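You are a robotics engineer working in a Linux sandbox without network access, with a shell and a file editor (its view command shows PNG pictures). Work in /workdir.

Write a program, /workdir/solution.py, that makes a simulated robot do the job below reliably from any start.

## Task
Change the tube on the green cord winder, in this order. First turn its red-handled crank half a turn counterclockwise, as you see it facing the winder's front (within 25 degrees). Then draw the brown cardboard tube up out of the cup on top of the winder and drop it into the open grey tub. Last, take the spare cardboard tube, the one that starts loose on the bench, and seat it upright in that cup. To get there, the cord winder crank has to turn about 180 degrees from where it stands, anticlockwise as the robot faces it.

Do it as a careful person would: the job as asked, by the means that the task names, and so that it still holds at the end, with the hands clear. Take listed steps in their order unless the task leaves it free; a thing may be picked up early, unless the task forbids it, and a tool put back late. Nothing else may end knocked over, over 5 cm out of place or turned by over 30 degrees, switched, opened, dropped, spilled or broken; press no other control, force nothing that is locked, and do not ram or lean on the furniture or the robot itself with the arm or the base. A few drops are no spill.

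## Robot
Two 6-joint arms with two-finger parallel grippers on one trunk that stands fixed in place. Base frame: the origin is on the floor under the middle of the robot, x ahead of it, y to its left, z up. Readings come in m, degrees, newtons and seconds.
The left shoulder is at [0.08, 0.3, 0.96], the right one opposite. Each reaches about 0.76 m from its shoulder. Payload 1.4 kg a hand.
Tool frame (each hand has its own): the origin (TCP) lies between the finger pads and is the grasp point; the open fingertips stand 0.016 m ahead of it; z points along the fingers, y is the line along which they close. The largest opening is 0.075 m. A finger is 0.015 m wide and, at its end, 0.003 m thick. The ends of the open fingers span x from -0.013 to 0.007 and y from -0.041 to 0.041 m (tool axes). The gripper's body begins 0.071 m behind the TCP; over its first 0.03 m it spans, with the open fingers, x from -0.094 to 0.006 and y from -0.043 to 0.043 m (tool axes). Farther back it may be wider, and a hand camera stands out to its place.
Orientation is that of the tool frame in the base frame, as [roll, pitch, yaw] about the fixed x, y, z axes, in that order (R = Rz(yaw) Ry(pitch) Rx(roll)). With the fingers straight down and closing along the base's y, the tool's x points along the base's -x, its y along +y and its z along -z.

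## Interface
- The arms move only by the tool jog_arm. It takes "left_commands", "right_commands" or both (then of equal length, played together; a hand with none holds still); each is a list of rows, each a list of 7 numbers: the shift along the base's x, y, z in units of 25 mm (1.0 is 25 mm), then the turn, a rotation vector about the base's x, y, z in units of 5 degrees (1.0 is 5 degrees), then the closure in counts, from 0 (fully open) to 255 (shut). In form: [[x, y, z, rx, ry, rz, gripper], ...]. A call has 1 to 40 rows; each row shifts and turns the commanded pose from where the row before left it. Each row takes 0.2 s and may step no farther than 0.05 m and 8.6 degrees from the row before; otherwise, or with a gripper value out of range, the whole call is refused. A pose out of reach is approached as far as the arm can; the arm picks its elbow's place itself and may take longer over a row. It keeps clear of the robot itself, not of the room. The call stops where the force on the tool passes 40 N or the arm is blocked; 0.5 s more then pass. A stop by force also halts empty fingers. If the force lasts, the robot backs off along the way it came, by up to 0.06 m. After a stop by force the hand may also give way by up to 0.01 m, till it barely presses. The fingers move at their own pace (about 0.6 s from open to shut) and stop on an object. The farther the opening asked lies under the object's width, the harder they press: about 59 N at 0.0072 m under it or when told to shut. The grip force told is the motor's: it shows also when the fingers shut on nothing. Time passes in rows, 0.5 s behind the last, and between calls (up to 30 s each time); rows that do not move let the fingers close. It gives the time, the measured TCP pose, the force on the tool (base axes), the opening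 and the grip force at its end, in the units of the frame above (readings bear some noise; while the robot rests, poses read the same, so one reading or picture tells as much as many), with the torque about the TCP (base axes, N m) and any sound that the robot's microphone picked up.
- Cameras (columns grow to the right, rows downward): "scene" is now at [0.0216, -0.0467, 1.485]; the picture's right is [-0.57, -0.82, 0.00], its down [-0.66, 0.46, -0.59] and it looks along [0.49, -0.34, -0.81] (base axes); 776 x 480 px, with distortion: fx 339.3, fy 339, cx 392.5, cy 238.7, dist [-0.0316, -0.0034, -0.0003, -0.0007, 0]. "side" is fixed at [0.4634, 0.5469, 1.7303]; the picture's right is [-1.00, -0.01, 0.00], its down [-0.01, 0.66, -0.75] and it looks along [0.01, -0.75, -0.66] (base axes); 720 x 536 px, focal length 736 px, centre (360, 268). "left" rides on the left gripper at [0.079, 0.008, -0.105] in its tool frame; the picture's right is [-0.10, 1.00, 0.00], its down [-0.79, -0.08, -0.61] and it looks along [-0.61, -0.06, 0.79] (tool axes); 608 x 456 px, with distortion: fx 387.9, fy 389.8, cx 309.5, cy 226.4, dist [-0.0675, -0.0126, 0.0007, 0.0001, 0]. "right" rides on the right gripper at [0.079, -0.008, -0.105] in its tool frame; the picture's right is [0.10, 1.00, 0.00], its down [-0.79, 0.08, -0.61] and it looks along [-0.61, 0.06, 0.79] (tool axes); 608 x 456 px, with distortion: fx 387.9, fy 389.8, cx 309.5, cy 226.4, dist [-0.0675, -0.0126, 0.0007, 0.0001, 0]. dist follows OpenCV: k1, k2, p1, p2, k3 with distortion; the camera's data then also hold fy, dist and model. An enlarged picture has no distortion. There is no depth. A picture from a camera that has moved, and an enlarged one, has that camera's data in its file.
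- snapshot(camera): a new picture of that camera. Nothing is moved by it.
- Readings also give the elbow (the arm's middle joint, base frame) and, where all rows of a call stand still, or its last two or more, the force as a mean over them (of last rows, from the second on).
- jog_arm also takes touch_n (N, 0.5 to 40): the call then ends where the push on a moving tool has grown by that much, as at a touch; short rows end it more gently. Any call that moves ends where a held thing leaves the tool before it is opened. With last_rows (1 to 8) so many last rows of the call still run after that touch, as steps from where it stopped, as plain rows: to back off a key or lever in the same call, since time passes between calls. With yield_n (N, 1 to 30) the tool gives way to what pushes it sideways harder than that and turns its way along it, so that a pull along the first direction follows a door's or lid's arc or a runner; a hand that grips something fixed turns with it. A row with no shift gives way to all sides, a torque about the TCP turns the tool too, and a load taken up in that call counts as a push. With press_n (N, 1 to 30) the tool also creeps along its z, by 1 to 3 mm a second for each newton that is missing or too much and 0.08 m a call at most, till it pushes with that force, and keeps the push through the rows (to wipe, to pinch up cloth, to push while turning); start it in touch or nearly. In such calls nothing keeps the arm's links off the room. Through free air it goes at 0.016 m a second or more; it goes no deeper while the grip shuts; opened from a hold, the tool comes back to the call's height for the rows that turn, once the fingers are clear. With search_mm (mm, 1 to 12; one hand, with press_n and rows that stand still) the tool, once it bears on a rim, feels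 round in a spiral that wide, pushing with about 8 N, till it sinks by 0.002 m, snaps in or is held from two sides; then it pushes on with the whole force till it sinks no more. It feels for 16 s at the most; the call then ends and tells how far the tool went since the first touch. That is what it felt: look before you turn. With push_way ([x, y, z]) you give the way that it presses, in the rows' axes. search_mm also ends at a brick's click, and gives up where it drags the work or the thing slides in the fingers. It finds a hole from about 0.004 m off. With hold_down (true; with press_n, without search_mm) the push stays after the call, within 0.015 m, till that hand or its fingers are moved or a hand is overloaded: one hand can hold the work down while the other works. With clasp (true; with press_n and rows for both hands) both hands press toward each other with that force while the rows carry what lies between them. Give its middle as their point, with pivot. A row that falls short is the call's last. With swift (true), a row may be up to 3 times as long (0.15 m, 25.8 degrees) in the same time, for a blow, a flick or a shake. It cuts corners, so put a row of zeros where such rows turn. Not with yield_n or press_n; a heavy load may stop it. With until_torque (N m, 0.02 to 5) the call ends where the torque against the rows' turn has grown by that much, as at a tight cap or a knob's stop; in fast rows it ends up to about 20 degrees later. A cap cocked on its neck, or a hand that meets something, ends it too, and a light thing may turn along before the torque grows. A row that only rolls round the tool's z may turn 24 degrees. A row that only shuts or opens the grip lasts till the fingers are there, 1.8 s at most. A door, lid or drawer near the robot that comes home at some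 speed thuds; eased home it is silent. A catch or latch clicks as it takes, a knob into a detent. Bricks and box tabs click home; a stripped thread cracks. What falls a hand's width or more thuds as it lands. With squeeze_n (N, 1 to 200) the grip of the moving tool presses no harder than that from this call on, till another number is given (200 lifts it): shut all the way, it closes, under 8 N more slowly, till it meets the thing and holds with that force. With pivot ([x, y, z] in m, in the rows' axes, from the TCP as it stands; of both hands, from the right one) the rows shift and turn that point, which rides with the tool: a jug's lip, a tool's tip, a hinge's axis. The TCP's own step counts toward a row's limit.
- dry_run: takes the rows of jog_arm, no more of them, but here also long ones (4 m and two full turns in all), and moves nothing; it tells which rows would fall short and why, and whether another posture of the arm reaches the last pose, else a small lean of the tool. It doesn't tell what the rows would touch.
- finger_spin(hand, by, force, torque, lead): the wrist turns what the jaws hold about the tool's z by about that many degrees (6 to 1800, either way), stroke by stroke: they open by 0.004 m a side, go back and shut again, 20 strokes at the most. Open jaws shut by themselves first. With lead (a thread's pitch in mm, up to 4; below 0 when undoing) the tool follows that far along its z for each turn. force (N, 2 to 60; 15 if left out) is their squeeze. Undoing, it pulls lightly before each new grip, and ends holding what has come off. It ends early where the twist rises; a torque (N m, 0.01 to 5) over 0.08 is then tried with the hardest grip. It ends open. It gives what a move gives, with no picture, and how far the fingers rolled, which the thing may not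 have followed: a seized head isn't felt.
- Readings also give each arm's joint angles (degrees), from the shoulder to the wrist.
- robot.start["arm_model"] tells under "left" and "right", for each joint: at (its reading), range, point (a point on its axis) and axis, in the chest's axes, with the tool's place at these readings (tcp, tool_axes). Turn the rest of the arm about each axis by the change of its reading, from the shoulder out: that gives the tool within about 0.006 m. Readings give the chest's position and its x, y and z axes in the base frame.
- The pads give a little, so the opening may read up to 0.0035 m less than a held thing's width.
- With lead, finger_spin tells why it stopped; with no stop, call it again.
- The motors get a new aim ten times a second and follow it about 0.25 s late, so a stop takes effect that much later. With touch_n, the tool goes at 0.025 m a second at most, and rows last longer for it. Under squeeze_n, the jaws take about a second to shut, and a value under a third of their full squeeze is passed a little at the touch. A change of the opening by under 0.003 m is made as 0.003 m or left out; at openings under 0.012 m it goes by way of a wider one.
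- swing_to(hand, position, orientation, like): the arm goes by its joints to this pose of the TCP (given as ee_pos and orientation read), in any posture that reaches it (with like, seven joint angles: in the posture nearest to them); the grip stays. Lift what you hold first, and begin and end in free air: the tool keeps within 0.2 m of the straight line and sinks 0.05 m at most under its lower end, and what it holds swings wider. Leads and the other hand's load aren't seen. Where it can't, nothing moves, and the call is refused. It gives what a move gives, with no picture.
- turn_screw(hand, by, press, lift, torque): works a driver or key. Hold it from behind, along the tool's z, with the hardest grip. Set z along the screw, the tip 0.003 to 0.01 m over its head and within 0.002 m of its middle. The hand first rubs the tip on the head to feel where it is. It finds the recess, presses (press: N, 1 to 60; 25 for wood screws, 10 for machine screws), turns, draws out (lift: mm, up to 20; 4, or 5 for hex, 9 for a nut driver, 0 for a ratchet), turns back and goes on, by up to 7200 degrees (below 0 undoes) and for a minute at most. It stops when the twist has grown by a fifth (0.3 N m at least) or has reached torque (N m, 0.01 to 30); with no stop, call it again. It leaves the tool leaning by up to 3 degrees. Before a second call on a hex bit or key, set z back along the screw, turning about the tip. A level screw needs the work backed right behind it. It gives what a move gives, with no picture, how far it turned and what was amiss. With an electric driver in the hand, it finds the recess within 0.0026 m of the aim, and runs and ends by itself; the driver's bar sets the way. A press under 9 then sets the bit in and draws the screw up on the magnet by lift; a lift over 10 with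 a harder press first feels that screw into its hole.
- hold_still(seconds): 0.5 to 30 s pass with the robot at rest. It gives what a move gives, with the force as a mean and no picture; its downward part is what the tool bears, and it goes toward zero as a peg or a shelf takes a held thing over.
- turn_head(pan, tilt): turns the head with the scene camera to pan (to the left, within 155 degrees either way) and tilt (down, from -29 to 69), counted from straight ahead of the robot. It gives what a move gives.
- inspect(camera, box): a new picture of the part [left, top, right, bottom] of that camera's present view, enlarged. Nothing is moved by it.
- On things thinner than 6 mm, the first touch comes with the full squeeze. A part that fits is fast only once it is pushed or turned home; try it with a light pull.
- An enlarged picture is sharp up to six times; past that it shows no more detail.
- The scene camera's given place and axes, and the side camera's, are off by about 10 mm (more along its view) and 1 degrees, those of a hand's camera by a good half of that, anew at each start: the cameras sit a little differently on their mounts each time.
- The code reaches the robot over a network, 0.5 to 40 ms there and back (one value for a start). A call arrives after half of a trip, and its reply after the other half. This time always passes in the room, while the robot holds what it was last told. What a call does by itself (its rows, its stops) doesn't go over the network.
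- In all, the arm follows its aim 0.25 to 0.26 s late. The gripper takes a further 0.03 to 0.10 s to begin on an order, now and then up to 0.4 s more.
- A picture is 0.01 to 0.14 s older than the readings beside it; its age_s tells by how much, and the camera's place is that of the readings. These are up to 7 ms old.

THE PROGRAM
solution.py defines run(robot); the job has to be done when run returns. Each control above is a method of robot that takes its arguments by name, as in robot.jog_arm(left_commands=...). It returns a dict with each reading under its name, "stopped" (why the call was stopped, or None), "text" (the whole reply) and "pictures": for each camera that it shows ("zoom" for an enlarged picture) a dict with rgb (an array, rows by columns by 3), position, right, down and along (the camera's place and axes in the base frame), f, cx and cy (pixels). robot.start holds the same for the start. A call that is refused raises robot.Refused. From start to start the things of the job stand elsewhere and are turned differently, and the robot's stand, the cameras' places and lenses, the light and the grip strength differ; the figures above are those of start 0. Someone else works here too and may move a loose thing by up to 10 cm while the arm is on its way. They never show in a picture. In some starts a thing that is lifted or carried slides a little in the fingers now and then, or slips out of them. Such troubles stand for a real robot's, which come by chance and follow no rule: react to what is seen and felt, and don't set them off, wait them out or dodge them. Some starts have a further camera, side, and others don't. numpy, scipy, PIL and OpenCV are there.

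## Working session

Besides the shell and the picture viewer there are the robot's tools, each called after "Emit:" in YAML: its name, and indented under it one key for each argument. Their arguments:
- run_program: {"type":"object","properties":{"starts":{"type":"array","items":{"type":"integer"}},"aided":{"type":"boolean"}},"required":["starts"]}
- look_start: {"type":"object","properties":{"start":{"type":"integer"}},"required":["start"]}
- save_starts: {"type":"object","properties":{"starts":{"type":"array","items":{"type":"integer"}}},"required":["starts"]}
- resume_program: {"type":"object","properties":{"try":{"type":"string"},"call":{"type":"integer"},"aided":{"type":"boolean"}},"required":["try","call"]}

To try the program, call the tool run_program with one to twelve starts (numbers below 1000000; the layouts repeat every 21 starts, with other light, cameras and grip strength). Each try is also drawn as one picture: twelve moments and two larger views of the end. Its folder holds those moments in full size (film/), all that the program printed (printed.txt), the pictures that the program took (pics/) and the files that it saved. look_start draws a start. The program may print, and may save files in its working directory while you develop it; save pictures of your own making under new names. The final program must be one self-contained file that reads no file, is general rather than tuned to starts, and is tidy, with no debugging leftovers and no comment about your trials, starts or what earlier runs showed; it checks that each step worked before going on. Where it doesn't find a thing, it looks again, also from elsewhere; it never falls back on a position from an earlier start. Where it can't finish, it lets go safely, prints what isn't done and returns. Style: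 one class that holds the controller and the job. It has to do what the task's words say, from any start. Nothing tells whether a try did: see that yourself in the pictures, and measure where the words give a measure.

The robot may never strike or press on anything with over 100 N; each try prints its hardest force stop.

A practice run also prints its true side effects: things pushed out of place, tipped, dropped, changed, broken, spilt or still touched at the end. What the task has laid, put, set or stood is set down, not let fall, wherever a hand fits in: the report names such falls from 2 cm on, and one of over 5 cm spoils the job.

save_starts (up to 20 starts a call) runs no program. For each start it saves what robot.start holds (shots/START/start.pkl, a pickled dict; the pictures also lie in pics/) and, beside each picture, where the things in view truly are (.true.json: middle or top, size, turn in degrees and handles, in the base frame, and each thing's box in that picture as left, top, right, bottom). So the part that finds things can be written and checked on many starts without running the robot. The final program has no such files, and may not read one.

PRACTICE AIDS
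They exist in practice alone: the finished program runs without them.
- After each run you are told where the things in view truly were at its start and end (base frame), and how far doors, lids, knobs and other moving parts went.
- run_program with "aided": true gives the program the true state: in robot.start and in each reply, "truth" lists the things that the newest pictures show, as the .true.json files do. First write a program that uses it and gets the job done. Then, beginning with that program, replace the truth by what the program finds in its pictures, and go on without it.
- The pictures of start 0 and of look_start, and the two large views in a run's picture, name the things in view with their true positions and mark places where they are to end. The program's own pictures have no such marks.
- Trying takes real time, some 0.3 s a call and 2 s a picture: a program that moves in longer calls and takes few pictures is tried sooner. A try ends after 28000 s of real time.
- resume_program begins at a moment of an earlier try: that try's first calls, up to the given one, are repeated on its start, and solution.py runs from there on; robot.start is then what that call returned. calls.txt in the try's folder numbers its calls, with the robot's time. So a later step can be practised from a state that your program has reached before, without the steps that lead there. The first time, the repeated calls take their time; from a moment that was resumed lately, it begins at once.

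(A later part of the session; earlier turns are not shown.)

```bash
cd /workdir; cat > summ.py <<'E'
import pickle,json,glob,sys,os
import numpy as np
for i in range(40):
    if not os.path.exists(f'shots/{i}/start.pkl'): continue
    s=pickle.load(open(f'shots/{i}/start.pkl','rb'))
    T={}
    for f in sorted(glob.glob(f'shots/{i}/pics/*.true.json')):
        for t in json.load(open(f))['things']:
            T[(t['name'],tuple(t.get('centre',t.get('top'))))]=t
    print('==',i,list(s['pictures']),s['head pan, tilt'],s['left_ee_pos'],s['right_ee_pos'],s['chest position'])
    for (n,c),t in T.items():
        if 'key' in n: continue
        print('   ',n,c,{k:v for k,v in t.items() if k in('handles','axis','pivot','size','yaw','tilt','foot_top_z','now')})
E
python3 summ.py | head -230
```

```text
== 0 ['scene', 'right', 'left', 'side'] [-34.6, 53.8] [0.3968, 0.2989, 0.8849] [0.3964, -0.3024, 0.8844] [0.0001, -0.0002, 0.9602]
    cord winder crank (0.511, -0.25, 0.997) {'handles': [[0.49, -0.25, 1.027]], 'axis': [1.0, 0.0, 0.0], 'pivot': [0.53, -0.25, 0.965], 'now': -0.0}
    cardboard core (0.59, -0.25, 1.051) {'size': [0.03, 0.03, 0.07], 'yaw': 180.0, 'tilt': 0, 'foot_top_z': [1.016, 1.086]}
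    tag tub (0.655, -0.072, 0.89) {'size': [0.14, 0.11, 0.06], 'yaw': 109.0, 'tilt': 0, 'foot_top_z': [0.86, 0.92]}
    cardboard core (0.548, -0.084, 0.895) {'size': [0.03, 0.03, 0.07], 'yaw': -82.0, 'tilt': 0, 'foot_top_z': [0.86, 0.93]}
    cord winder cup seat (0.59, -0.25, 1.015) {'size': [0.038, 0.038], 'yaw': -90.0}
    cord winder cup (0.59, -0.25, 1.021) {'axis': [0.0, 0.0, 1.0], 'pivot': [0.59, -0.25, 1.01], 'now': -0.0}
    bare screen (0.7, 0.3, 0.871) {'size': [0.25, 0.32, 0.022], 'yaw': -90.0, 'tilt': 0, 'foot_top_z': [0.86, 0.882]}
    cone of draw cord (0.716, -0.25, 0.933) {'size': [0.068, 0.065, 0.114], 'yaw': -180.0, 'tilt': 0, 'foot_top_z': [0.876, 0.99]}
== 1 ['scene', 'right', 'left', 'side'] [-18.9, 39.4] [0.398, 0.2998, 0.8861] [0.397, -0.298, 0.8849] [0.0001, 0.0, 0.96]
    cord winder crank (0.511, -0.25, 0.997) {'handles': [[0.49, -0.25, 1.027]], 'axis': [1.0, 0.0, 0.0], 'pivot': [0.53, -0.25, 0.965], 'now': -0.0}
    cardboard core (0.59, -0.25, 1.051) {'size': [0.03, 0.03, 0.07], 'yaw': 180.0, 'tilt': 0, 'foot_top_z': [1.016, 1.086]}
    tag tub (0.667, 0.034, 0.89) {'size': [0.14, 0.11, 0.06], 'yaw': 99.0, 'tilt': 0, 'foot_top_z': [0.86, 0.92]}
    cardboard core (0.471, -0.146, 0.895) {'size': [0.03, 0.03, 0.07], 'yaw': -84.0, 'tilt': 0, 'foot_top_z': [0.86, 0.93]}
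    cord winder cup seat (0.59, -0.25, 1.015) {'size': [0.038, 0.038], 'yaw': -90.0}
    cord winder cup (0.59, -0.25, 1.021) {'axis': [0.0, 0.0, 1.0], 'pivot': [0.59, -0.25, 1.01], 'now': -0.0}
    bare screen (0.7, 0.3, 0.871) {'size': [0.25, 0.32, 0.022], 'yaw': -90.0, 'tilt': 0, 'foot_top_z': [0.86, 0.882]}
    cone of draw cord (0.77, -0.25, 0.933) {'size': [0.068, 0.065, 0.114], 'yaw': 180.0, 'tilt': 0, 'foot_top_z': [0.876, 0.99]}
== 2 ['scene', 'right', 'left', 'side'] [-2.5, 49.1] [0.3963, 0.3007, 0.8845] [0.3984, -0.2995, 0.8843] [-0.0001, 0.0003, 0.9601]
    cord winder crank (0.611, -0.1, 0.997) {'handles': [[0.59, -0.1, 1.027]], 'axis': [1.0, 0.0, 0.0], 'pivot': [0.63, -0.1, 0.965], 'now': -0.0}
    cardboard core (0.69, -0.1, 1.051) {'size': [0.03, 0.03, 0.07], 'yaw': 180.0, 'tilt': 0, 'foot_top_z': [1.016, 1.086]}
    tag tub (0.632, 0.199, 0.89) {'size': [0.14, 0.11, 0.06], 'yaw': -156.0, 'tilt': 0, 'foot_top_z': [0.86, 0.92]}
    cardboard core (0.568, -0.023, 0.895) {'size': [0.03, 0.03, 0.07], 'yaw': -56.0, 'tilt': 0, 'foot_top_z': [0.86, 0.93]}
    cord winder cup seat (0.69, -0.1, 1.015) {'size': [0.038, 0.038], 'yaw': -90.0}
    cord winder cup (0.69, -0.1, 1.021) {'axis': [0.0, 0.0, 1.0], 'pivot': [0.69, -0.1, 1.01], 'now': -0.0}
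    bare screen (0.8, 0.45, 0.871) {'size': [0.25, 0.32, 0.022], 'yaw': -90.0, 'tilt': 0, 'foot_top_z': [0.86, 0.882]}
== 3 ['scene', 'right', 'left', 'side'] [-16.0, 35.2] [0.3972, 0.2983, 0.8854] [0.3974, -0.3021, 0.8845] [-0.0001, 0.0001, 0.9601]
    cord winder crank (0.561, -0.25, 0.997) {'handles': [[0.54, -0.25, 1.027]], 'axis': [1.0, 0.0, 0.0], 'pivot': [0.58, -0.25, 0.965], 'now': -0.0}
    cardboard core (0.64, -0.25, 1.051) {'size': [0.03, 0.03, 0.07], 'yaw': 180.0, 'tilt': 0, 'foot_top_z': [1.016, 1.086]}
    tag tub (0.7, 0.065, 0.89) {'size': [0.14, 0.11, 0.06], 'yaw': -154.0, 'tilt': 0, 'foot_top_z': [0.86, 0.92]}
    cardboard core (0.631, -0.121, 0.895) {'size': [0.03, 0.03, 0.07], 'yaw': 40.0, 'tilt': 0, 'foot_top_z': [0.86, 0.93]}
    cord winder cup seat (0.64, -0.25, 1.015) {'size': [0.038, 0.038], 'yaw': -90.0}
    cord winder cup (0.64, -0.25, 1.021) {'axis': [0.0, 0.0, 1.0], 'pivot': [0.64, -0.25, 1.01], 'now': -0.0}
    bare screen (0.75, 0.3, 0.871) {'size': [0.25, 0.32, 0.022], 'yaw': -90.0, 'tilt': 0, 'foot_top_z': [0.86, 0.882]}
    cone of draw cord (0.79, -0.274, 0.933) {'size': [0.068, 0.065, 0.114], 'yaw': 180.0, 'tilt': 0, 'foot_top_z': [0.876, 0.99]}
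== 4 ['scene', 'right', 'left', 'side'] [-3.9, 36.3] [0.3968, 0.297, 0.885] [0.3966, -0.3005, 0.8843] [-0.0, -0.0003, 0.9601]
    cord winder crank (0.561, -0.15, 0.997) {'handles': [[0.54, -0.15, 1.027]], 'axis': [1.0, 0.0, 0.0], 'pivot': [0.58, -0.15, 0.965], 'now': -0.0}
    cardboard core (0.64, -0.15, 1.051) {'size': [0.03, 0.03, 0.07], 'yaw': 180.0, 'tilt': 0, 'foot_top_z': [1.016, 1.086]}
    tag tub (0.695, 0.127, 0.89) {'size': [0.14, 0.11, 0.06], 'yaw': 114.0, 'tilt': 0, 'foot_top_z': [0.86, 0.92]}
    cardboard core (0.595, -0.004, 0.895) {'size': [0.03, 0.03, 0.07], 'yaw': -99.0, 'tilt': 0, 'foot_top_z': [0.86, 0.93]}
    cord winder cup seat (0.64, -0.15, 1.015) {'size': [0.038, 0.038], 'yaw': -90.0}
    cord winder cup (0.64, -0.15, 1.021) {'axis': [0.0, 0.0, 1.0], 'pivot': [0.64, -0.15, 1.01], 'now': -0.0}
    bare screen (0.75, 0.4, 0.871) {'size': [0.25, 0.32, 0.022], 'yaw': -90.0, 'tilt': 0, 'foot_top_z': [0.86, 0.882]}
    cone of draw cord (0.79, -0.121, 0.933) {'size': [0.068, 0.065, 0.114], 'yaw': 180.0, 'tilt': 0, 'foot_top_z': [0.876, 0.99]}
== 5 ['scene', 'right', 'left', 'side'] [12.1, 37.3] [0.3978, 0.3035, 0.8867] [0.3983, -0.2998, 0.8855] [-0.0001, 0.0001, 0.9601]
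    cord winder crank (0.511, -0.2, 0.997) {'handles': [[0.49, -0.2, 1.027]], 'axis': [1.0, 0.0, 0.0], 'pivot': [0.53, -0.2, 0.965], 'now': -0.0}
    cardboard core (0.59, -0.2, 1.051) {'size': [0.03, 0.03, 0.07], 'yaw': 180.0, 'tilt': 0, 'foot_top_z': [1.016, 1.086]}
    tag tub (0.664, 0.086, 0.89) {'size': [0.14, 0.11, 0.06], 'yaw': 170.0, 'tilt': 0, 'foot_top_z': [0.86, 0.92]}
    cardboard core (0.545, -0.063, 0.895) {'size': [0.03, 0.03, 0.07], 'yaw': -160.0, 'tilt': 0, 'foot_top_z': [0.86, 0.93]}
    cord winder cup seat (0.59, -0.2, 1.015) {'size': [0.038, 0.038], 'yaw': -90.0}
    cord winder cup (0.59, -0.2, 1.021) {'axis': [0.0, 0.0, 1.0], 'pivot': [0.59, -0.2, 1.01], 'now': -0.0}
    bare screen (0.7, 0.35, 0.871) {'size': [0.25, 0.32, 0.022], 'yaw': -90.0, 'tilt': 0, 'foot_top_z': [0.86, 0.882]}
    cone of draw cord (0.74, -0.146, 0.932) {'size': [0.068, 0.065, 0.114], 'yaw': 180.0, 'tilt': 6, 'foot_top_z': [0.872, 0.992]}
== 6 ['scene', 'right', 'left', 'side'] [6.2, 47.3] [0.3974, 0.299, 0.8852] [0.3953, -0.2997, 0.8846] [-0.0001, 0.0002, 0.9601]
    cord winder crank (0.561, -0.15, 0.997) {'handles': [[0.54, -0.15, 1.027]], 'axis': [1.0, 0.0, 0.0], 'pivot': [0.58, -0.15, 0.965], 'now': -0.0}
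    cardboard core (0.64, -0.15, 1.051) {'size': [0.03, 0.03, 0.07], 'yaw': 180.0, 'tilt': 0, 'foot_top_z': [1.016, 1.086]}
    tag tub (0.566, 0.153, 0.89) {'size': [0.14, 0.11, 0.06], 'yaw': 51.0, 'tilt': 0, 'foot_top_z': [0.86, 0.92]}
    cardboard core (0.66, 0.009, 0.895) {'size': [0.03, 0.03, 0.07], 'yaw': -178.0, 'tilt': 0, 'foot_top_z': [0.86, 0.93]}
    cord winder cup seat (0.64, -0.15, 1.015) {'size': [0.038, 0.038], 'yaw': -90.0}
    cord winder cup (0.64, -0.15, 1.021) {'axis': [0.0, 0.0, 1.0], 'pivot': [0.64, -0.15, 1.01], 'now': -0.0}
    bare screen (0.75, 0.4, 0.871) {'size': [0.25, 0.32, 0.022], 'yaw': -90.0, 'tilt': 0, 'foot_top_z': [0.86, 0.882]}
    cone of draw cord (0.79, -0.095, 0.932) {'size': [0.068, 0.065, 0.114], 'yaw': -180.0, 'tilt': 6, 'foot_top_z': [0.872, 0.992]}
== 7 ['scene', 'right', 'left', 'side'] [5.2, 41.0] [0.3984, 0.3025, 0.8849] [0.3973, -0.3011, 0.8842] [-0.0, -0.0001, 0.9599]
    cord winder crank (0.511, -0.2, 0.997) {'handles': [[0.49, -0.2, 1.027]], 'axis': [1.0, 0.0, 0.0], 'pivot': [0.53, -0.2, 0.965], 'now': -0.0}
    cardboard core (0.59, -0.2, 1.051) {'size': [0.03, 0.03, 0.07], 'yaw': 180.0, 'tilt': 0, 'foot_top_z': [1.016, 1.086]}
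    tag tub (0.657, 0.092, 0.89) {'size': [0.14, 0.11, 0.06], 'yaw': 34.0, 'tilt': 0, 'foot_top_z': [0.86, 0.92]}
    cardboard core (0.466, -0.047, 0.895) {'size': [0.03, 0.03, 0.07], 'yaw': 99.0, 'tilt': 0, 'foot_top_z': [0.86, 0.93]}
    cord winder cup seat (0.59, -0.2, 1.015) {'size': [0.038, 0.038], 'yaw': -90.0}
    cord winder cup (0.59, -0.2, 1.021) {'axis': [0.0, 0.0, 1.0], 'pivot': [0.59, -0.2, 1.01], 'now': -0.0}
    bare screen (0.7, 0.35, 0.871) {'size': [0.25, 0.32, 0.022], 'yaw': -90.0, 'tilt': 0, 'foot_top_z': [0.86, 0.882]}
    cone of draw cord (0.74, -0.151, 0.933) {'size': [0.068, 0.065, 0.114], 'yaw': 180.0, 'tilt': 7, 'foot_top_z': [0.872, 0.993]}
== 8 ['scene', 'right', 'left', 'side'] [10.8, 46.3] [0.3978, 0.2978, 0.8874] [0.3939, -0.3008, 0.8848] [0.0, -0.0, 0.9599]
    cord winder crank (0.561, -0.15, 0.997) {'handles': [[0.54, -0.15, 1.027]], 'axis': [1.0, 0.0, 0.0], 'pivot': [0.58, -0.15, 0.965], 'now': -0.0}
    cardboard core (0.637, -0.154, 1.051) {'size': [0.03, 0.03, 0.07], 'yaw': 8.0, 'tilt': 0, 'foot_top_z': [1.016, 1.086]}
    tag tub (0.689, 0.166, 0.89) {'size': [0.14, 0.11, 0.06], 'yaw': -23.0, 'tilt': 0, 'foot_top_z': [0.86, 0.92]}
    cardboard core (0.53, 0.012, 0.895) {'size': [0.03, 0.03, 0.07], 'yaw': -167.0, 'tilt': 0, 'foot_top_z': [0.86, 0.93]}
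    cord winder cup seat (0.64, -0.15, 1.015) {'size': [0.038, 0.038], 'yaw': -90.0}
    cord winder cup (0.64, -0.15, 1.021) {'axis': [0.0, 0.0, 1.0], 'pivot': [0.64, -0.15, 1.01], 'now': -0.0}
    bare screen (0.75, 0.4, 0.871) {'size': [0.25, 0.32, 0.022], 'yaw': -90.0, 'tilt': 0, 'foot_top_z': [0.86, 0.882]}
    cone of draw cord (0.811, -0.15, 0.933) {'size': [0.068, 0.065, 0.114], 'yaw': 180.0, 'tilt': 0, 'foot_top_z': [0.876, 0.99]}
== 9 ['scene', 'right', 'left', 'side'] [-12.2, 40.9] [0.3981, 0.2973, 0.8858] [0.3971, -0.3029, 0.8847] [0.0001, -0.0, 0.9601]
    cord winder crank (0.561, -0.2, 0.997) {'handles': [[0.54, -0.2, 1.027]], 'axis': [1.0, 0.0, 0.0], 'pivot': [0.58, -0.2, 0.965], 'now': -0.0}
    cardboard core (0.64, -0.2, 1.051) {'size': [0.03, 0.03, 0.07], 'yaw': 180.0, 'tilt': 0, 'foot_top_z': [1.016, 1.086]}
    tag tub (0.747, 0.086, 0.89) {'size': [0.14, 0.11, 0.06], 'yaw': 119.0, 'tilt': 0, 'foot_top_z': [0.86, 0.92]}
    cardboard core (0.707, -0.051, 0.895) {'size': [0.03, 0.03, 0.07], 'yaw': 17.0, 'tilt': 0, 'foot_top_z': [0.86, 0.93]}
    cord winder cup seat (0.64, -0.2, 1.015) {'size': [0.038, 0.038], 'yaw': -90.0}
    cord winder cup (0.64, -0.2, 1.021) {'axis': [0.0, 0.0, 1.0], 'pivot': [0.64, -0.2, 1.01], 'now': -0.0}
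    bare screen (0.75, 0.35, 0.871) {'size': [0.25, 0.32, 0.022], 'yaw': -90.0, 'tilt': 0, 'foot_top_z': [0.86, 0.882]}
    cone of draw cord (0.79, -0.178, 0.933) {'size': [0.068, 0.065, 0.114], 'yaw': -180.0, 'tilt': 0, 'foot_top_z': [0.876, 0.99]}
== 10 ['scene', 'right', 'left', 'side'] [-8.7, 35.5] [0.3973, 0.2983, 0.8852] [0.3966, -0.2974, 0.8842] [-0.0001, -0.0001, 0.9599]
    cord winder crank (0.561, -0.15, 0.997) {'handles': [[0.54, -0.15, 1.027]], 'axis': [1.0, 0.0, 0.0], 'pivot': [0.58, -0.15, 0.965], 'now': -0.0}
    cardboard core (0.64, -0.15, 1.051) {'size': [0.03, 0.03, 0.07], 'yaw': 180.0, 'tilt': 0, 'foot_top_z': [1.016, 1.086]}
    tag tub (0.716, 0.111, 0.89) {'size': [0.14, 0.11, 0.06], 'yaw': -174.0, 'tilt': 0, 'foot_top_z': [0.86, 0.92]}
    cardboard core (0.543, -0.049, 0.895) {'size': [0.03, 0.03, 0.07], 'yaw': 113.0, 'tilt': 0, 'foot_top_z': [0.86, 0.93]}
    cord winder cup seat (0.64, -0.15, 1.015) {'size': [0.038, 0.038], 'yaw': -90.0}
    cord winder cup (0.64, -0.15, 1.021) {'axis': [0.0, 0.0, 1.0], 'pivot': [0.64, -0.15, 1.01], 'now': -0.0}
    bare screen (0.75, 0.4, 0.871) {'size': [0.25, 0.32, 0.022], 'yaw': -90.0, 'tilt': 0, 'foot_top_z': [0.86, 0.882]}
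    cone of draw cord (0.761, -0.15, 0.933) {'size': [0.068, 0.065, 0.114], 'yaw': -180.0, 'tilt': 0, 'foot_top_z': [0.876, 0.99]}
== 11 ['scene', 'right', 'left', 'side'] [-3.4, 51.2] [0.3945, 0.3012, 0.8869] [0.3969, -0.3004, 0.8847] [-0.0001, -0.0, 0.9599]
    cord winder crank (0.511, -0.25, 0.997) {'handles': [[0.49, -0.25, 1.027]], 'axis': [1.0, 0.0, 0.0], 'pivot': [0.53, -0.25, 0.965], 'now': -0.0}
    cardboard core (0.59, -0.25, 1.051) {'size': [0.03, 0.03, 0.07], 'yaw': 180.0, 'tilt': 0, 'foot_top_z': [1.016, 1.086]}
    tag tub (0.651, -0.03, 0.89) {'size': [0.14, 0.11, 0.06], 'yaw': -50.0, 'tilt': 0, 'foot_top_z': [0.86, 0.92]}
    cardboard core (0.493, -0.23, 0.895) {'size': [0.03, 0.03, 0.07], 'yaw': 68.0, 'tilt': 0, 'foot_top_z': [0.86, 0.93]}
    cord winder cup seat (0.59, -0.25, 1.015) {'size': [0.038, 0.038], 'yaw': -90.0}
    cord winder cup (0.59, -0.25, 1.021) {'axis': [0.0, 0.0, 1.0], 'pivot': [0.59, -0.25, 1.01], 'now': -0.0}
    bare screen (0.7, 0.3, 0.871) {'size': [0.25, 0.32, 0.022], 'yaw': -90.0, 'tilt': 0, 'foot_top_z': [0.86, 0.882]}
    cone of draw cord (0.713, -0.25, 0.933) {'size': [0.068, 0.065, 0.114], 'yaw': -180.0, 'tilt': 0, 'foot_top_z': [0.876, 0.99]}
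== 12 ['scene', 'right', 'left', 'side'] [16.4, 47.9] [0.3977, 0.301, 0.8854] [0.3946, -0.3027, 0.8845] [0.0001, -0.0, 0.9602]
    cord winder crank (0.511, -0.15, 0.997) {'handles': [[0.49, -0.15, 1.027]], 'axis': [1.0, 0.0, 0.0], 'pivot': [0.53, -0.15, 0.965], 'now': -0.0}
    cardboard core (0.59, -0.15, 1.051) {'size': [0.03, 0.03, 0.07], 'yaw': 180.0, 'tilt': 0, 'foot_top_z': [1.016, 1.086]}
    tag tub (0.523, 0.107, 0.89) {'size': [0.14, 0.11, 0.06], 'yaw': 20.0, 'tilt': 0, 'foot_top_z': [0.86, 0.92]}
    cardboard core (0.486, -0.053, 0.895) {'size': [0.03, 0.03, 0.07], 'yaw': 124.0, 'tilt': 0, 'foot_top_z': [0.86, 0.93]}
    cord winder cup seat (0.59, -0.15, 1.015) {'size': [0.038, 0.038], 'yaw': -90.0}
    cord winder cup (0.59, -0.15, 1.021) {'axis': [0.0, 0.0, 1.0], 'pivot': [0.59, -0.15, 1.01], 'now': -0.0}
    bare screen (0.7, 0.4, 0.871) {'size': [0.25, 0.32, 0.022], 'yaw': -90.0, 'tilt': 0, 'foot_top_z': [0.86, 0.882]}
== 13 ['scene', 'right', 'left', 'side'] [-3.7, 39.9] [0.399, 0.3011, 0.8865] [0.3982, -0.2999, 0.8852] [-0.0001, 0.0, 0.9598]
    cord winder crank (0.561, -0.15, 0.997) {'handles': [[0.54, -0.15, 1.027]], 'axis': [1.0, 0.0, 0.0], 'pivot': [0.58, -0.15, 0.965], 'now': -0.0}
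    cardboard core (0.64, -0.15, 1.051) {'size': [0.03, 0.03, 0.07], 'yaw': 180.0, 'tilt': 0, 'foot_top_z': [1.016, 1.086]}
    tag tub (0.694, 0.039, 0.89) {'size': [0.14, 0.11, 0.06], 'yaw': -179.0, 'tilt': 0, 'foot_top_z': [0.86, 0.92]}
    cardboard core (0.557, -0.076, 0.895) {'size': [0.03, 0.03, 0.07], 'yaw': 127.0, 'tilt': 0, 'foot_top_z': [0.86, 0.93]}
    cord winder cup seat (0.64, -0.15, 1.015) {'size': [0.038, 0.038], 'yaw': -90.0}
    cord winder cup (0.64, -0.15, 1.021) {'axis': [0.0, 0.0, 1.0], 'pivot': [0.64, -0.15, 1.01], 'now': -0.0}
    bare screen (0.75, 0.4, 0.871) {'size': [0.25, 0.32, 0.022], 'yaw': -90.0, 'tilt': 0, 'foot_top_z': [0.86, 0.882]}
    cone of draw cord (0.79, -0.124, 0.933) {'size': [0.068, 0.065, 0.114], 'yaw': -180.0, 'tilt': 0, 'foot_top_z': [0.876, 0.99]}
== 14 ['scene', 'right', 'left', 'side'] [-2.6, 51.6] [0.3971, 0.3006, 0.8857] [0.3981, -0.2983, 0.8849] [0.0001, 0.0001, 0.9598]
    cord winder crank (0.511, -0.15, 0.997) {'handles': [[0.49, -0.15, 1.027]], 'axis': [1.0, 0.0, 0.0], 'pivot': [0.53, -0.15, 0.965], 'now': -0.0}
    cardboard core (0.59, -0.15, 1.051) {'size': [0.03, 0.03, 0.07], 'yaw': 180.0, 'tilt': 0, 'foot_top_z': [1.016, 1.086]}
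    tag tub (0.621, 0.119, 0.89) {'size': [0.14, 0.11, 0.06], 'yaw': -143.0, 'tilt': 0, 'foot_top_z': [0.86, 0.92]}
    cardboard core (0.492, -0.029, 0.895) {'size': [0.03, 0.03, 0.07], 'yaw': -43.0, 'tilt': 0, 'foot_top_z': [0.86, 0.93]}
    cord winder cup seat (0.59, -0.15, 1.015) {'size': [0.038, 0.038], 'yaw': -90.0}
    cord winder cup (0.59, -0.15, 1.021) {'axis': [0.0, 0.0, 1.0], 'pivot': [0.59, -0.15, 1.01], 'now': -0.0}
    bare screen (0.7, 0.4, 0.871) {'size': [0.25, 0.32, 0.022], 'yaw': -90.0, 'tilt': 0, 'foot_top_z': [0.86, 0.882]}
    cone of draw cord (0.74, -0.173, 0.933) {'size': [0.068, 0.065, 0.114], 'yaw': 180.0, 'tilt': 0, 'foot_top_z': [0.876, 0.99]}
== 15 ['scene', 'right', 'left', 'side'] [-3.7, 41.4] [0.3974, 0.2977, 0.8861] [0.3994, -0.2996, 0.8853] [0.0, -0.0001, 0.9599]
    cord winder crank (0.561, -0.15, 0.997) {'handles': [[0.54, -0.15, 1.027]], 'axis': [1.0, 0.0, 0.0], 'pivot': [0.58, -0.15, 0.965], 'now': -0.0}
    cardboard core (0.64, -0.15, 1.051) {'size': [0.03, 0.03, 0.07], 'yaw': 180.0, 'tilt': 0, 'foot_top_z': [1.016, 1.086]}
    tag tub (0.604, 0.178, 0.89) {'size': [0.14, 0.11, 0.06], 'yaw': 165.0, 'tilt': 0, 'foot_top_z': [0.86, 0.92]}
    cardboard core (0.61, -0.041, 0.895) {'size': [0.03, 0.03, 0.07], 'yaw': 58.0, 'tilt': 0, 'foot_top_z': [0.86, 0.93]}
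    cord winder cup seat (0.64, -0.15, 1.015) {'size': [0.038, 0.038], 'yaw': -90.0}
    cord winder cup (0.64, -0.15, 1.021) {'axis': [0.0, 0.0, 1.0], 'pivot': [0.64, -0.15, 1.01], 'now': -0.0}
    bare screen (0.75, 0.4, 0.871) {'size': [0.25, 0.32, 0.022], 'yaw': -90.0, 'tilt': 0, 'foot_top_z': [0.86, 0.882]}
== 16 ['scene', 'right', 'left', 'side'] [-4.4, 43.5] [0.3969, 0.2973, 0.8864] [0.3978, -0.3, 0.8852] [0.0, -0.0001, 0.96]
    cord winder crank (0.561, -0.2, 0.997) {'handles': [[0.54, -0.2, 1.027]], 'axis': [1.0, 0.0, 0.0], 'pivot': [0.58, -0.2, 0.965], 'now': -0.0}
    cardboard core (0.64, -0.2, 1.051) {'size': [0.03, 0.03, 0.07], 'yaw': 180.0, 'tilt': 0, 'foot_top_z': [1.016, 1.086]}
    tag tub (0.566, 0.068, 0.89) {'size': [0.14, 0.11, 0.06], 'yaw': 102.0, 'tilt': 0, 'foot_top_z': [0.86, 0.92]}
    cardboard core (0.704, 0.005, 0.895) {'size': [0.03, 0.03, 0.07], 'yaw': -102.0, 'tilt': 0, 'foot_top_z': [0.86, 0.93]}
    cord winder cup seat (0.64, -0.2, 1.015) {'size': [0.038, 0.038], 'yaw': -90.0}
    cord winder cup (0.64, -0.2, 1.021) {'axis': [0.0, 0.0, 1.0], 'pivot': [0.64, -0.2, 1.01], 'now': -0.0}
    bare screen (0.75, 0.35, 0.871) {'size': [0.25, 0.32, 0.022], 'yaw': -90.0, 'tilt': 0, 'foot_top_z': [0.86, 0.882]}
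    cone of draw cord (0.79, -0.176, 0.933) {'size': [0.068, 0.065, 0.114], 'yaw': -180.0, 'tilt': 0, 'foot_top_z': [0.876, 0.99]}
== 17 ['scene', 'right', 'left', 'side'] [11.4, 42.8] [0.3978, 0.2996, 0.8852] [0.3974, -0.3028, 0.8843] [0.0, 0.0, 0.96]
    cord winder crank (0.561, -0.2, 0.997) {'handles': [[0.54, -0.2, 1.027]], 'axis': [1.0, 0.0, 0.0], 'pivot': [0.58, -0.2, 0.965], 'now': -0.0}
    cardboard core (0.637, -0.202, 1.051) {'size': [0.03, 0.03, 0.07], 'yaw': 117.0, 'tilt': 0, 'foot_top_z': [1.016, 1.086]}
    tag tub (0.594, 0.143, 0.89) {'size': [0.14, 0.11, 0.06], 'yaw': 6.0, 'tilt': 0, 'foot_top_z': [0.86, 0.92]}
    cardboard core (0.721, -0.081, 0.895) {'size': [0.03, 0.03, 0.07], 'yaw': 152.0, 'tilt': 0, 'foot_top_z': [0.86, 0.93]}
    cord winder cup seat (0.64, -0.2, 1.015) {'size': [0.038, 0.038], 'yaw': -90.0}
    cord winder cup (0.64, -0.2, 1.021) {'axis': [0.0, 0.0, 1.0], 'pivot': [0.64, -0.2, 1.01], 'now': -0.0}
    bare screen (0.75, 0.35, 0.871) {'size': [0.25, 0.32, 0.022], 'yaw': -90.0, 'tilt': 0, 'foot_top_z': [0.86, 0.882]}
    cone of draw cord (0.79, -0.172, 0.933) {'size': [0.068, 0.065, 0.114], 'yaw': 180.0, 'tilt': 0, 'foot_top_z': [0.876, 0.99]}
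== 18 ['scene', 'right', 'left', 'side'] [7.1, 56.7] [0.397, 0.3018, 0.8857] [0.3971, -0.2989, 0.8845] [0.0001, -0.0001, 0.96]
    cord winder crank (0.511, -0.2, 0.997) {'handles': [[0.49, -0.2, 1.027]], 'axis': [1.0, 0.0, 0.0], 'pivot': [0.53, -0.2, 0.965], 'now': -0.0}
    cardboard core (0.59, -0.2, 1.051) {'size': [0.03, 0.03, 0.07], 'yaw': 180.0, 'tilt': 0, 'foot_top_z': [1.016, 1.086]}
    tag tub (0.533, 0.081, 0.89) {'size': [0.14, 0.11, 0.06], 'yaw': 148.0, 'tilt': 0, 'foot_top_z': [0.86, 0.92]}
    cardboard core (0.561, -0.071, 0.895) {'size': [0.03, 0.03, 0.07], 'yaw': -62.0, 'tilt': 0, 'foot_top_z': [0.86, 0.93]}
    cord winder cup seat (0.59, -0.2, 1.015) {'size': [0.038, 0.038], 'yaw': -90.0}
    cord winder cup (0.59, -0.2, 1.021) {'axis': [0.0, 0.0, 1.0], 'pivot': [0.59, -0.2, 1.01], 'now': -0.0}
    bare screen (0.7, 0.35, 0.871) {'size': [0.25, 0.32, 0.022], 'yaw': -90.0, 'tilt': 0, 'foot_top_z': [0.86, 0.882]}
    cone of draw cord (0.767, -0.2, 0.933) {'size': [0.068, 0.065, 0.114], 'yaw': 180.0, 'tilt': 0, 'foot_top_z': [0.876, 0.99]}
== 19 ['scene', 'right', 'left', 'side'] [-8.2, 47.0] [0.3977, 0.3024, 0.8858] [0.3979, -0.303, 0.8846] [-0.0002, 0.0001, 0.9598]
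    cord winder crank (0.511, -0.25, 0.997) {'handles': [[0.49, -0.25, 1.027]], 'axis': [1.0, 0.0, 0.0], 'pivot': [0.53, -0.25, 0.965], 'now': -0.0}
    cardboard core (0.59, -0.25, 1.051) {'size': [0.03, 0.03, 0.07], 'yaw': 180.0, 'tilt': 0, 'foot_top_z': [1.016, 1.086]}
    tag tub (0.586, 0.008, 0.89) {'size': [0.14, 0.11, 0.06], 'yaw': 116.0, 'tilt': 0, 'foot_top_z': [0.86, 0.92]}
    cardboard core (0.473, -0.108, 0.895) {'size': [0.03, 0.03, 0.07], 'yaw': -103.0, 'tilt': 0, 'foot_top_z': [0.86, 0.93]}
    cord winder cup seat (0.59, -0.25, 1.015) {'size': [0.038, 0.038], 'yaw': -90.0}
    cord winder cup (0.59, -0.25, 1.021) {'axis': [0.0, 0.0, 1.0], 'pivot': [0.59, -0.25, 1.01], 'now': -0.0}
    cone of draw cord (0.688, -0.25, 0.932) {'size': [0.068, 0.065, 0.114], 'yaw': -180.0, 'tilt': 6, 'foot_top_z': [0.872, 0.992]}
    bare screen (0.7, 0.3, 0.871) {'size': [0.25, 0.32, 0.022], 'yaw': -90.0, 'tilt': 0, 'foot_top_z': [0.86, 0.882]}
== 20 ['scene', 'right', 'left', 'side'] [-5.0, 51.2] [0.3965, 0.2975, 0.8851] [0.3973, -0.3028, 0.8843] [-0.0001, -0.0, 0.96]
    cord winder crank (0.561, -0.15, 0.997) {'handles': [[0.54, -0.15, 1.027]], 'axis': [1.0, 0.0, 0.0], 'pivot': [0.58, -0.15, 0.965], 'now': -0.0}
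    cardboard core (0.64, -0.15, 1.051) {'size': [0.03, 0.03, 0.07], 'yaw': 180.0, 'tilt': 0, 'foot_top_z': [1.016, 1.086]}
    tag tub (0.697, 0.102, 0.89) {'size': [0.14, 0.11, 0.06], 'yaw': -122.0, 'tilt': 0, 'foot_top_z': [0.86, 0.92]}
    cardboard core (0.571, 0.017, 0.895) {'size': [0.03, 0.03, 0.07], 'yaw': -42.0, 'tilt': 0, 'foot_top_z': [0.86, 0.93]}
    cord winder cup seat (0.64, -0.15, 1.015) {'size': [0.038, 0.038], 'yaw': -90.0}
    cord winder cup (0.64, -0.15, 1.021) {'axis': [0.0, 0.0, 1.0], 'pivot': [0.64, -0.15, 1.01], 'now': -0.0}
    bare screen (0.75, 0.4, 0.871) {'size': [0.25, 0.32, 0.022], 'yaw': -90.0, 'tilt': 0, 'foot_top_z': [0.86, 0.882]}
    cone of draw cord (0.79, -0.122, 0.933) {'size': [0.068, 0.065, 0.114], 'yaw': 180.0, 'tilt': 0, 'foot_top_z': [0.876, 0.99]}
== 21 ['scene', 'right', 'left', 'side'] [-22.5, 45.0] [0.397, 0.2977, 0.885] [0.3964, -0.3024, 0.8844] [0.0, -0.0001, 0.96]
    cord winder crank (0.511, -0.25, 0.997) {'handles': [[0.49, -0.25, 1.027]], 'axis': [1.0, 0.0, 0.0], 'pivot': [0.53, -0.25, 0.965], 'now': -0.0}
    cardboard core (0.59, -0.25, 1.051) {'size': [0.03, 0.03, 0.07], 'yaw': 180.0, 'tilt': 0, 'foot_top_z': [1.016, 1.086]}
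    tag tub (0.655, -0.072, 0.89) {'size': [0.14, 0.11, 0.06], 'yaw': 109.0, 'tilt': 0, 'foot_top_z': [0.86, 0.92]}
    cardboard core (0.548, -0.084, 0.895) {'size': [0.03, 0.03, 0.07], 'yaw': -82.0, 'tilt': 0, 'foot_top_z': [0.86, 0.93]}
    cord winder cup seat (0.59, -0.25, 1.015) {'size': [0.038, 0.038], 'yaw': -90.0}
    cord winder cup (0.59, -0.25, 1.021) {'axis': [0.0, 0.0, 1.0], 'pivot': [0.59, -0.25, 1.01], 'now': -0.0}
    bare screen (0.7, 0.3, 0.871) {'size': [0.25, 0.32, 0.022], 'yaw': -90.0, 'tilt': 0, 'foot_top_z': [0.86, 0.882]}
    cone of draw cord (0.716, -0.25, 0.933) {'size': [0.068, 0.065, 0.114], 'yaw': -180.0, 'tilt': 0, 'foot_top_z': [0.876, 0.99]}
== 22 ['scene', 'right', 'left', 'side'] [-23.5, 39.0] [0.3981, 0.3, 0.8862] [0.3968, -0.2996, 0.8848] [0.0, 0.0001, 0.96]
    cord winder crank (0.511, -0.25, 0.997) {'handles': [[0.49, -0.25, 1.027]], 'axis': [1.0, 0.0, 0.0], 'pivot': [0.53, -0.25, 0.965], 'now': -0.0}
    cardboard core (0.59, -0.25, 1.051) {'size': [0.03, 0.03, 0.07], 'yaw': 180.0, 'tilt': 0, 'foot_top_z': [1.016, 1.086]}
    tag tub (0.667, 0.034, 0.89) {'size': [0.14, 0.11, 0.06], 'yaw': 99.0, 'tilt': 0, 'foot_top_z': [0.86, 0.92]}
    cardboard core (0.471, -0.146, 0.895) {'size': [0.03, 0.03, 0.07], 'yaw': -84.0, 'tilt': 0, 'foot_top_z': [0.86, 0.93]}
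    cord winder cup seat (0.59, -0.25, 1.015) {'size': [0.038, 0.038], 'yaw': -90.0}
    cord winder cup (0.59, -0.25, 1.021) {'axis': [0.0, 0.0, 1.0], 'pivot': [0.59, -0.25, 1.01], 'now': -0.0}
    bare screen (0.7, 0.3, 0.871) {'size': [0.25, 0.32, 0.022], 'yaw': -90.0, 'tilt': 0, 'foot_top_z': [0.86, 0.882]}
    cone of draw cord (0.77, -0.25, 0.933) {'size': [0.068, 0.065, 0.114], 'yaw': 180.0, 'tilt': 0, 'foot_top_z': [0.876, 0.99]}
== 23 ['scene', 'right', 'left', 'side'] [13.9, 41.4] [0.397, 0.3032, 0.8859] [0.3981, -0.3005, 0.8845] [0.0, 0.0, 0.9601]
    cord winder crank (0.611, -0.1, 0.997) {'handles': [[0.59, -0.1, 1.027]], 'axis': [1.0, 0.0, 0.0], 'pivot': [0.63, -0.1, 0.965], 'now': -0.0}
    cardboard core (0.69, -0.1, 1.051) {'size': [0.03, 0.03, 0.07], 'yaw': 180.0, 'tilt': 0, 'foot_top_z': [1.016, 1.086]}
    tag tub (0.632, 0.199, 0.89) {'size': [0.14, 0.11, 0.06], 'yaw': -156.0, 'tilt': 0, 'foot_top_z': [0.86, 0.92]}
    cardboard core (0.568, -0.023, 0.895) {'size': [0.03, 0.03, 0.07], 'yaw': -56.0, 'tilt': 0, 'foot_top_z': [0.86, 0.93]}
    cord winder cup seat (0.69, -0.1, 1.015) {'size': [0.038, 0.038], 'yaw': -90.0}
    cord winder cup (0.69, -0.1, 1.021) {'axis': [0.0, 0.0, 1.0], 'pivot': [0.69, -0.1, 1.01], 'now': -0.0}
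    bare screen (0.8, 0.45, 0.871) {'size': [0.25, 0.32, 0.022], 'yaw': -90.0, 'tilt': 0, 'foot_top_z': [0.86, 0.882]}
== 24 ['scene', 'right', 'left', 'side'] [8.0, 53.9] [0.3977, 0.2998, 0.8857] [0.3979, -0.3009, 0.8848] [0.0001, 0.0001, 0.9599]
    cord winder crank (0.561, -0.25, 0.997) {'handles': [[0.54, -0.25, 1.027]], 'axis': [1.0, 0.0, 0.0], 'pivot': [0.58, -0.25, 0.965], 'now': -0.0}
    cardboard core (0.64, -0.25, 1.051) {'size': [0.03, 0.03, 0.07], 'yaw': 180.0, 'tilt': 0, 'foot_top_z': [1.016, 1.086]}
    tag tub (0.7, 0.065, 0.89) {'size': [0.14, 0.11, 0.06], 'yaw': -154.0, 'tilt': 0, 'foot_top_z': [0.86, 0.92]}
    cardboard core (0.631, -0.121, 0.895) {'size': [0.03, 0.03, 0.07], 'yaw': 40.0, 'tilt': 0, 'foot_top_z': [0.86, 0.93]}
    cord winder cup seat (0.64, -0.25, 1.015) {'size': [0.038, 0.038], 'yaw': -90.0}
    cord winder cup (0.64, -0.25, 1.021) {'axis': [0.0, 0.0, 1.0], 'pivot': [0.64, -0.25, 1.01], 'now': -0.0}
    bare screen (0.75, 0.3, 0.871) {'size': [0.25, 0.32, 0.022], 'yaw': -90.0, 'tilt': 0, 'foot_top_z': [0.86, 0.882]}
    cone of draw cord (0.79, -0.274, 0.933) {'size': [0.068, 0.065, 0.114], 'yaw': 180.0, 'tilt': 0, 'foot_top_z': [0.876, 0.99]}
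== 25 ['scene', 'right', 'left', 'side'] [-16.5, 38.5] [0.3964, 0.2973, 0.8848] [0.3965, -0.3, 0.8842] [-0.0, -0.0, 0.96]
    cord winder crank (0.561, -0.15, 0.997) {'handles': [[0.54, -0.15, 1.027]], 'axis': [1.0, 0.0, 0.0], 'pivot': [0.58, -0.15, 0.965], 'now': -0.0}
    cardboard core (0.64, -0.15, 1.051) {'size': [0.03, 0.03, 0.07], 'yaw': 180.0, 'tilt': 0, 'foot_top_z': [1.016, 1.086]}
    tag tub (0.695, 0.127, 0.89) {'size': [0.14, 0.11, 0.06], 'yaw': 114.0, 'tilt': 0, 'foot_top_z': [0.86, 0.92]}
    cardboard core (0.595, -0.004, 0.895) {'size': [0.03, 0.03, 0.07], 'yaw': -99.0, 'tilt': 0, 'foot_top_z': [0.86, 0.93]}
    cord winder cup seat (0.64, -0.15, 1.015) {'size': [0.038, 0.038], 'yaw': -90.0}
    cord winder cup (0.64, -0.15, 1.021) {'axis': [0.0, 0.0, 1.0], 'pivot': [0.64, -0.15, 1.01], 'now': -0.0}
    bare screen (0.75, 0.4, 0.871) {'size': [0.25, 0.32, 0.022], 'yaw': -90.0, 'tilt': 0, 'foot_top_z': [0.86, 0.882]}
    cone of draw cord (0.79, -0.121, 0.933) {'size': [0.068, 0.065, 0.114], 'yaw': 180.0, 'tilt': 0, 'foot_top_z': [0.876, 0.99]}Traceback (most recent call last):
  File "/workdir/summ.py", line 13, in <module>
    print('   ',n,c,{k:v for k,v in t.items() if k in('handles','axis','pivot','size','yaw','tilt','foot_top_z','now')})
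    ~~~~~^^^^^^^^^^^^^^^^^^^^^^^^^^^^^^^^^^^^^^^^^^^^^^^^^^^^^^^^^^^^^^^^^^^^^^^^^^^^^^^^^^^^^^^^^^^^^^^^^^^^^^^^^^^^^^^
BrokenPipeError: [Errno 32] Broken pipe
```

```bash
cd /workdir; mkdir -p view; cat > mont.py <<'E'
import pickle,numpy as np,cv2,sys
def load(i): return pickle.load(open(f'shots/{i}/start.pkl','rb'))
ims=[]
for i in [1,2,5,11,12,17]:
    s=load(i)
    a=s['pictures']['scene']['rgb'].copy()
    cv2.putText(a,str(i),(10,30),0,1,(255,0,0),2)
    ims.append(a)
m=np.vstack([np.hstack(ims[k:k+2]) for k in (0,2,4)])
cv2.imwrite('view/m1.png',m[...,::-1])
ims=[]
for i in [0,1,2,5,11,12]:
    s=load(i)
    a=s['pictures']['side']['rgb'].copy()
    cv2.putText(a,str(i),(10,30),0,1,(255,0,0),2)
    ims.append(cv2.resize(a,(720,536)))
m=np.vstack([np.hstack(ims[k:k+2]) for k in (0,2,4)])
cv2.imwrite('view/m2.png',m[...,::-1])
for i in range(40):
    s=load(i); p=s['pictures']
    print(i,list(p),p['scene']['rgb'].shape,p['scene']['f'],p['scene']['position'],p['right']['f'], p['side']['position'] if 'side' in p else None)
E
python3 mont.py
```

```text
0 ['scene', 'right', 'left', 'side'] (480, 776, 3) 339.3 [ 0.0216 -0.0467  1.485 ] 387.9 [0.4634 0.5469 1.7303]
1 ['scene', 'right', 'left', 'side'] (480, 776, 3) 397.2 [ 0.0458 -0.0315  1.5075] 387.9 [0.322  0.6689 2.0652]
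2 ['scene', 'right', 'left', 'side'] (480, 776, 3) 348.8 [ 0.0417 -0.0037  1.492 ] 387.9 [0.2537 0.8242 1.9218]
3 ['scene', 'right', 'left', 'side'] (480, 776, 3) 349.1 [ 0.0505 -0.0277  1.5149] 387.9 [0.2773 0.7054 2.0337]
4 ['scene', 'right', 'left', 'side'] (480, 776, 3) 373.8 [ 0.0533 -0.0067  1.513 ] 387.9 [0.1317 0.6466 2.0226]
5 ['scene', 'right', 'left', 'side'] (480, 776, 3) 355.5 [0.0506 0.0206 1.5112] 387.9 [0.5687 0.5166 1.7572]
6 ['scene', 'right', 'left', 'side'] (480, 776, 3) 326.1 [0.0431 0.0098 1.4948] 387.9 [ 0.1149 -0.4972  1.6561]
7 ['scene', 'right', 'left', 'side'] (480, 776, 3) 404.5 [0.0493 0.0087 1.5049] 387.9 [0.4264 0.5387 1.7396]
8 ['scene', 'right', 'left', 'side'] (480, 776, 3) 350.2 [0.043  0.0169 1.4962] 387.9 [ 0.5676 -0.7345  1.5202]
9 ['scene', 'right', 'left', 'side'] (480, 776, 3) 395.6 [ 0.0477 -0.0202  1.5051] 387.9 [0.4478 0.6576 1.6321]
10 ['scene', 'right', 'left', 'side'] (480, 776, 3) 415.3 [ 0.0529 -0.0151  1.5143] 387.9 [0.2498 0.8254 1.918 ]
11 ['scene', 'right', 'left', 'side'] (480, 776, 3) 389.9 [ 0.0392 -0.0051  1.4888] 387.9 [0.6553 0.9696 1.761 ]
12 ['scene', 'right', 'left', 'side'] (480, 776, 3) 337.9 [0.0395 0.0251 1.4938] 387.9 [ 0.078  -0.6033  2.0502]
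13 ['scene', 'right', 'left', 'side'] (480, 776, 3) 396.1 [ 0.0505 -0.0063  1.5068] 387.9 [0.2036 0.6183 1.5729]
14 ['scene', 'right', 'left', 'side'] (480, 776, 3) 347.0 [ 0.0387 -0.0039  1.4881] 387.9 [0.6583 0.4417 1.7827]
15 ['scene', 'right', 'left', 'side'] (480, 776, 3) 346.3 [ 0.0491 -0.0063  1.5043] 387.9 [ 0.3103 -0.5581  1.693 ]
16 ['scene', 'right', 'left', 'side'] (480, 776, 3) 348.7 [ 0.0471 -0.0071  1.5007] 387.9 [0.1309 0.4869 1.6666]
17 ['scene', 'right', 'left', 'side'] (480, 776, 3) 409.3 [0.0462 0.0185 1.5019] 387.9 [0.3422 0.6031 1.6592]
18 ['scene', 'right', 'left', 'side'] (480, 776, 3) 363.7 [0.0319 0.0096 1.4808] 387.9 [ 0.0595 -0.4684  1.6657]
19 ['scene', 'right', 'left', 'side'] (480, 776, 3) 348.2 [ 0.043  -0.0128  1.4951] 387.9 [0.2025 0.5465 1.6703]
20 ['scene', 'right', 'left', 'side'] (480, 776, 3) 355.7 [ 0.039  -0.0074  1.4887] 387.9 [0.3943 0.703  1.5432]
21 ['scene', 'right', 'left', 'side'] (480, 776, 3) 375.3 [ 0.039  -0.0353  1.4983] 387.9 [0.7701 0.6472 1.5377]
22 ['scene', 'right', 'left', 'side'] (480, 776, 3) 330.6 [ 0.0433 -0.0389  1.5083] 387.9 [0.3617 0.6698 1.5786]
23 ['scene', 'right', 'left', 'side'] (480, 776, 3) 411.2 [0.0465 0.0229 1.5042] 387.9 [0.4693 0.708  1.5586]
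24 ['scene', 'right', 'left', 'side'] (480, 776, 3) 368.9 [0.0353 0.0115 1.4848] 387.9 [0.1916 0.6142 1.5665]
25 ['scene', 'right', 'left', 'side'] (480, 776, 3) 356.1 [ 0.0478 -0.0278  1.5091] 387.9 [0.3306 0.505  1.7473]
26 ['scene', 'right', 'left', 'side'] (480, 776, 3) 366.2 [ 0.0338 -0.033   1.49  ] 387.9 [0.6455 0.6852 1.5541]
27 ['scene', 'right', 'left', 'side'] (480, 776, 3) 381.1 [0.0475 0.0055 1.5012] 387.9 [ 0.18   -0.6128  1.5777]
28 ['scene', 'right', 'left', 'side'] (480, 776, 3) 354.7 [ 0.0421 -0.0288  1.4994] 387.9 [0.2306 0.9086 1.8082]
29 ['scene', 'right', 'left', 'side'] (480, 776, 3) 384.7 [ 0.0411 -0.0125  1.4923] 387.9 [ 0.9384 -0.4701  1.6795]
30 ['scene', 'right', 'left', 'side'] (480, 776, 3) 337.0 [ 0.0317 -0.0334  1.4878] 387.9 [0.164  0.5095 1.6592]
31 ['scene', 'right', 'left', 'side'] (480, 776, 3) 348.1 [0.0449 0.0155 1.4987] 387.9 [0.7413 0.4493 1.795 ]
32 ['scene', 'right', 'left', 'side'] (480, 776, 3) 330.1 [ 0.0478 -0.0317  1.5118] 387.9 [0.3778 0.4868 1.7712]
33 ['scene', 'right', 'left', 'side'] (480, 776, 3) 329.3 [ 0.0422 -0.0258  1.4982] 387.9 [ 0.6635 -0.6064  1.6003]
34 ['scene', 'right', 'left', 'side'] (480, 776, 3) 419.2 [0.0364 0.0149 1.4867] 387.9 [0.3028 0.613  1.6358]
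35 ['scene', 'right', 'left', 'side'] (480, 776, 3) 329.4 [0.033  0.0219 1.4847] 387.9 [0.292  0.6166 1.6259]
36 ['scene', 'right', 'left', 'side'] (480, 776, 3) 363.3 [0.0335 0.0133 1.4832] 387.9 [0.7884 0.6897 2.0154]
37 ['scene', 'right', 'left', 'side'] (480, 776, 3) 362.0 [0.0354 0.0129 1.4851] 387.9 [0.3977 0.5374 1.7379]
38 ['scene', 'right', 'left', 'side'] (480, 776, 3) 405.8 [0.0434 0.0041 1.4944] 387.9 [0.2755 0.5143 1.7207]
39 ['scene', 'right', 'left', 'side'] (480, 776, 3) 355.8 [0.0459 0.0213 1.5023] 387.9 [0.2557 0.4935 1.7418]
```

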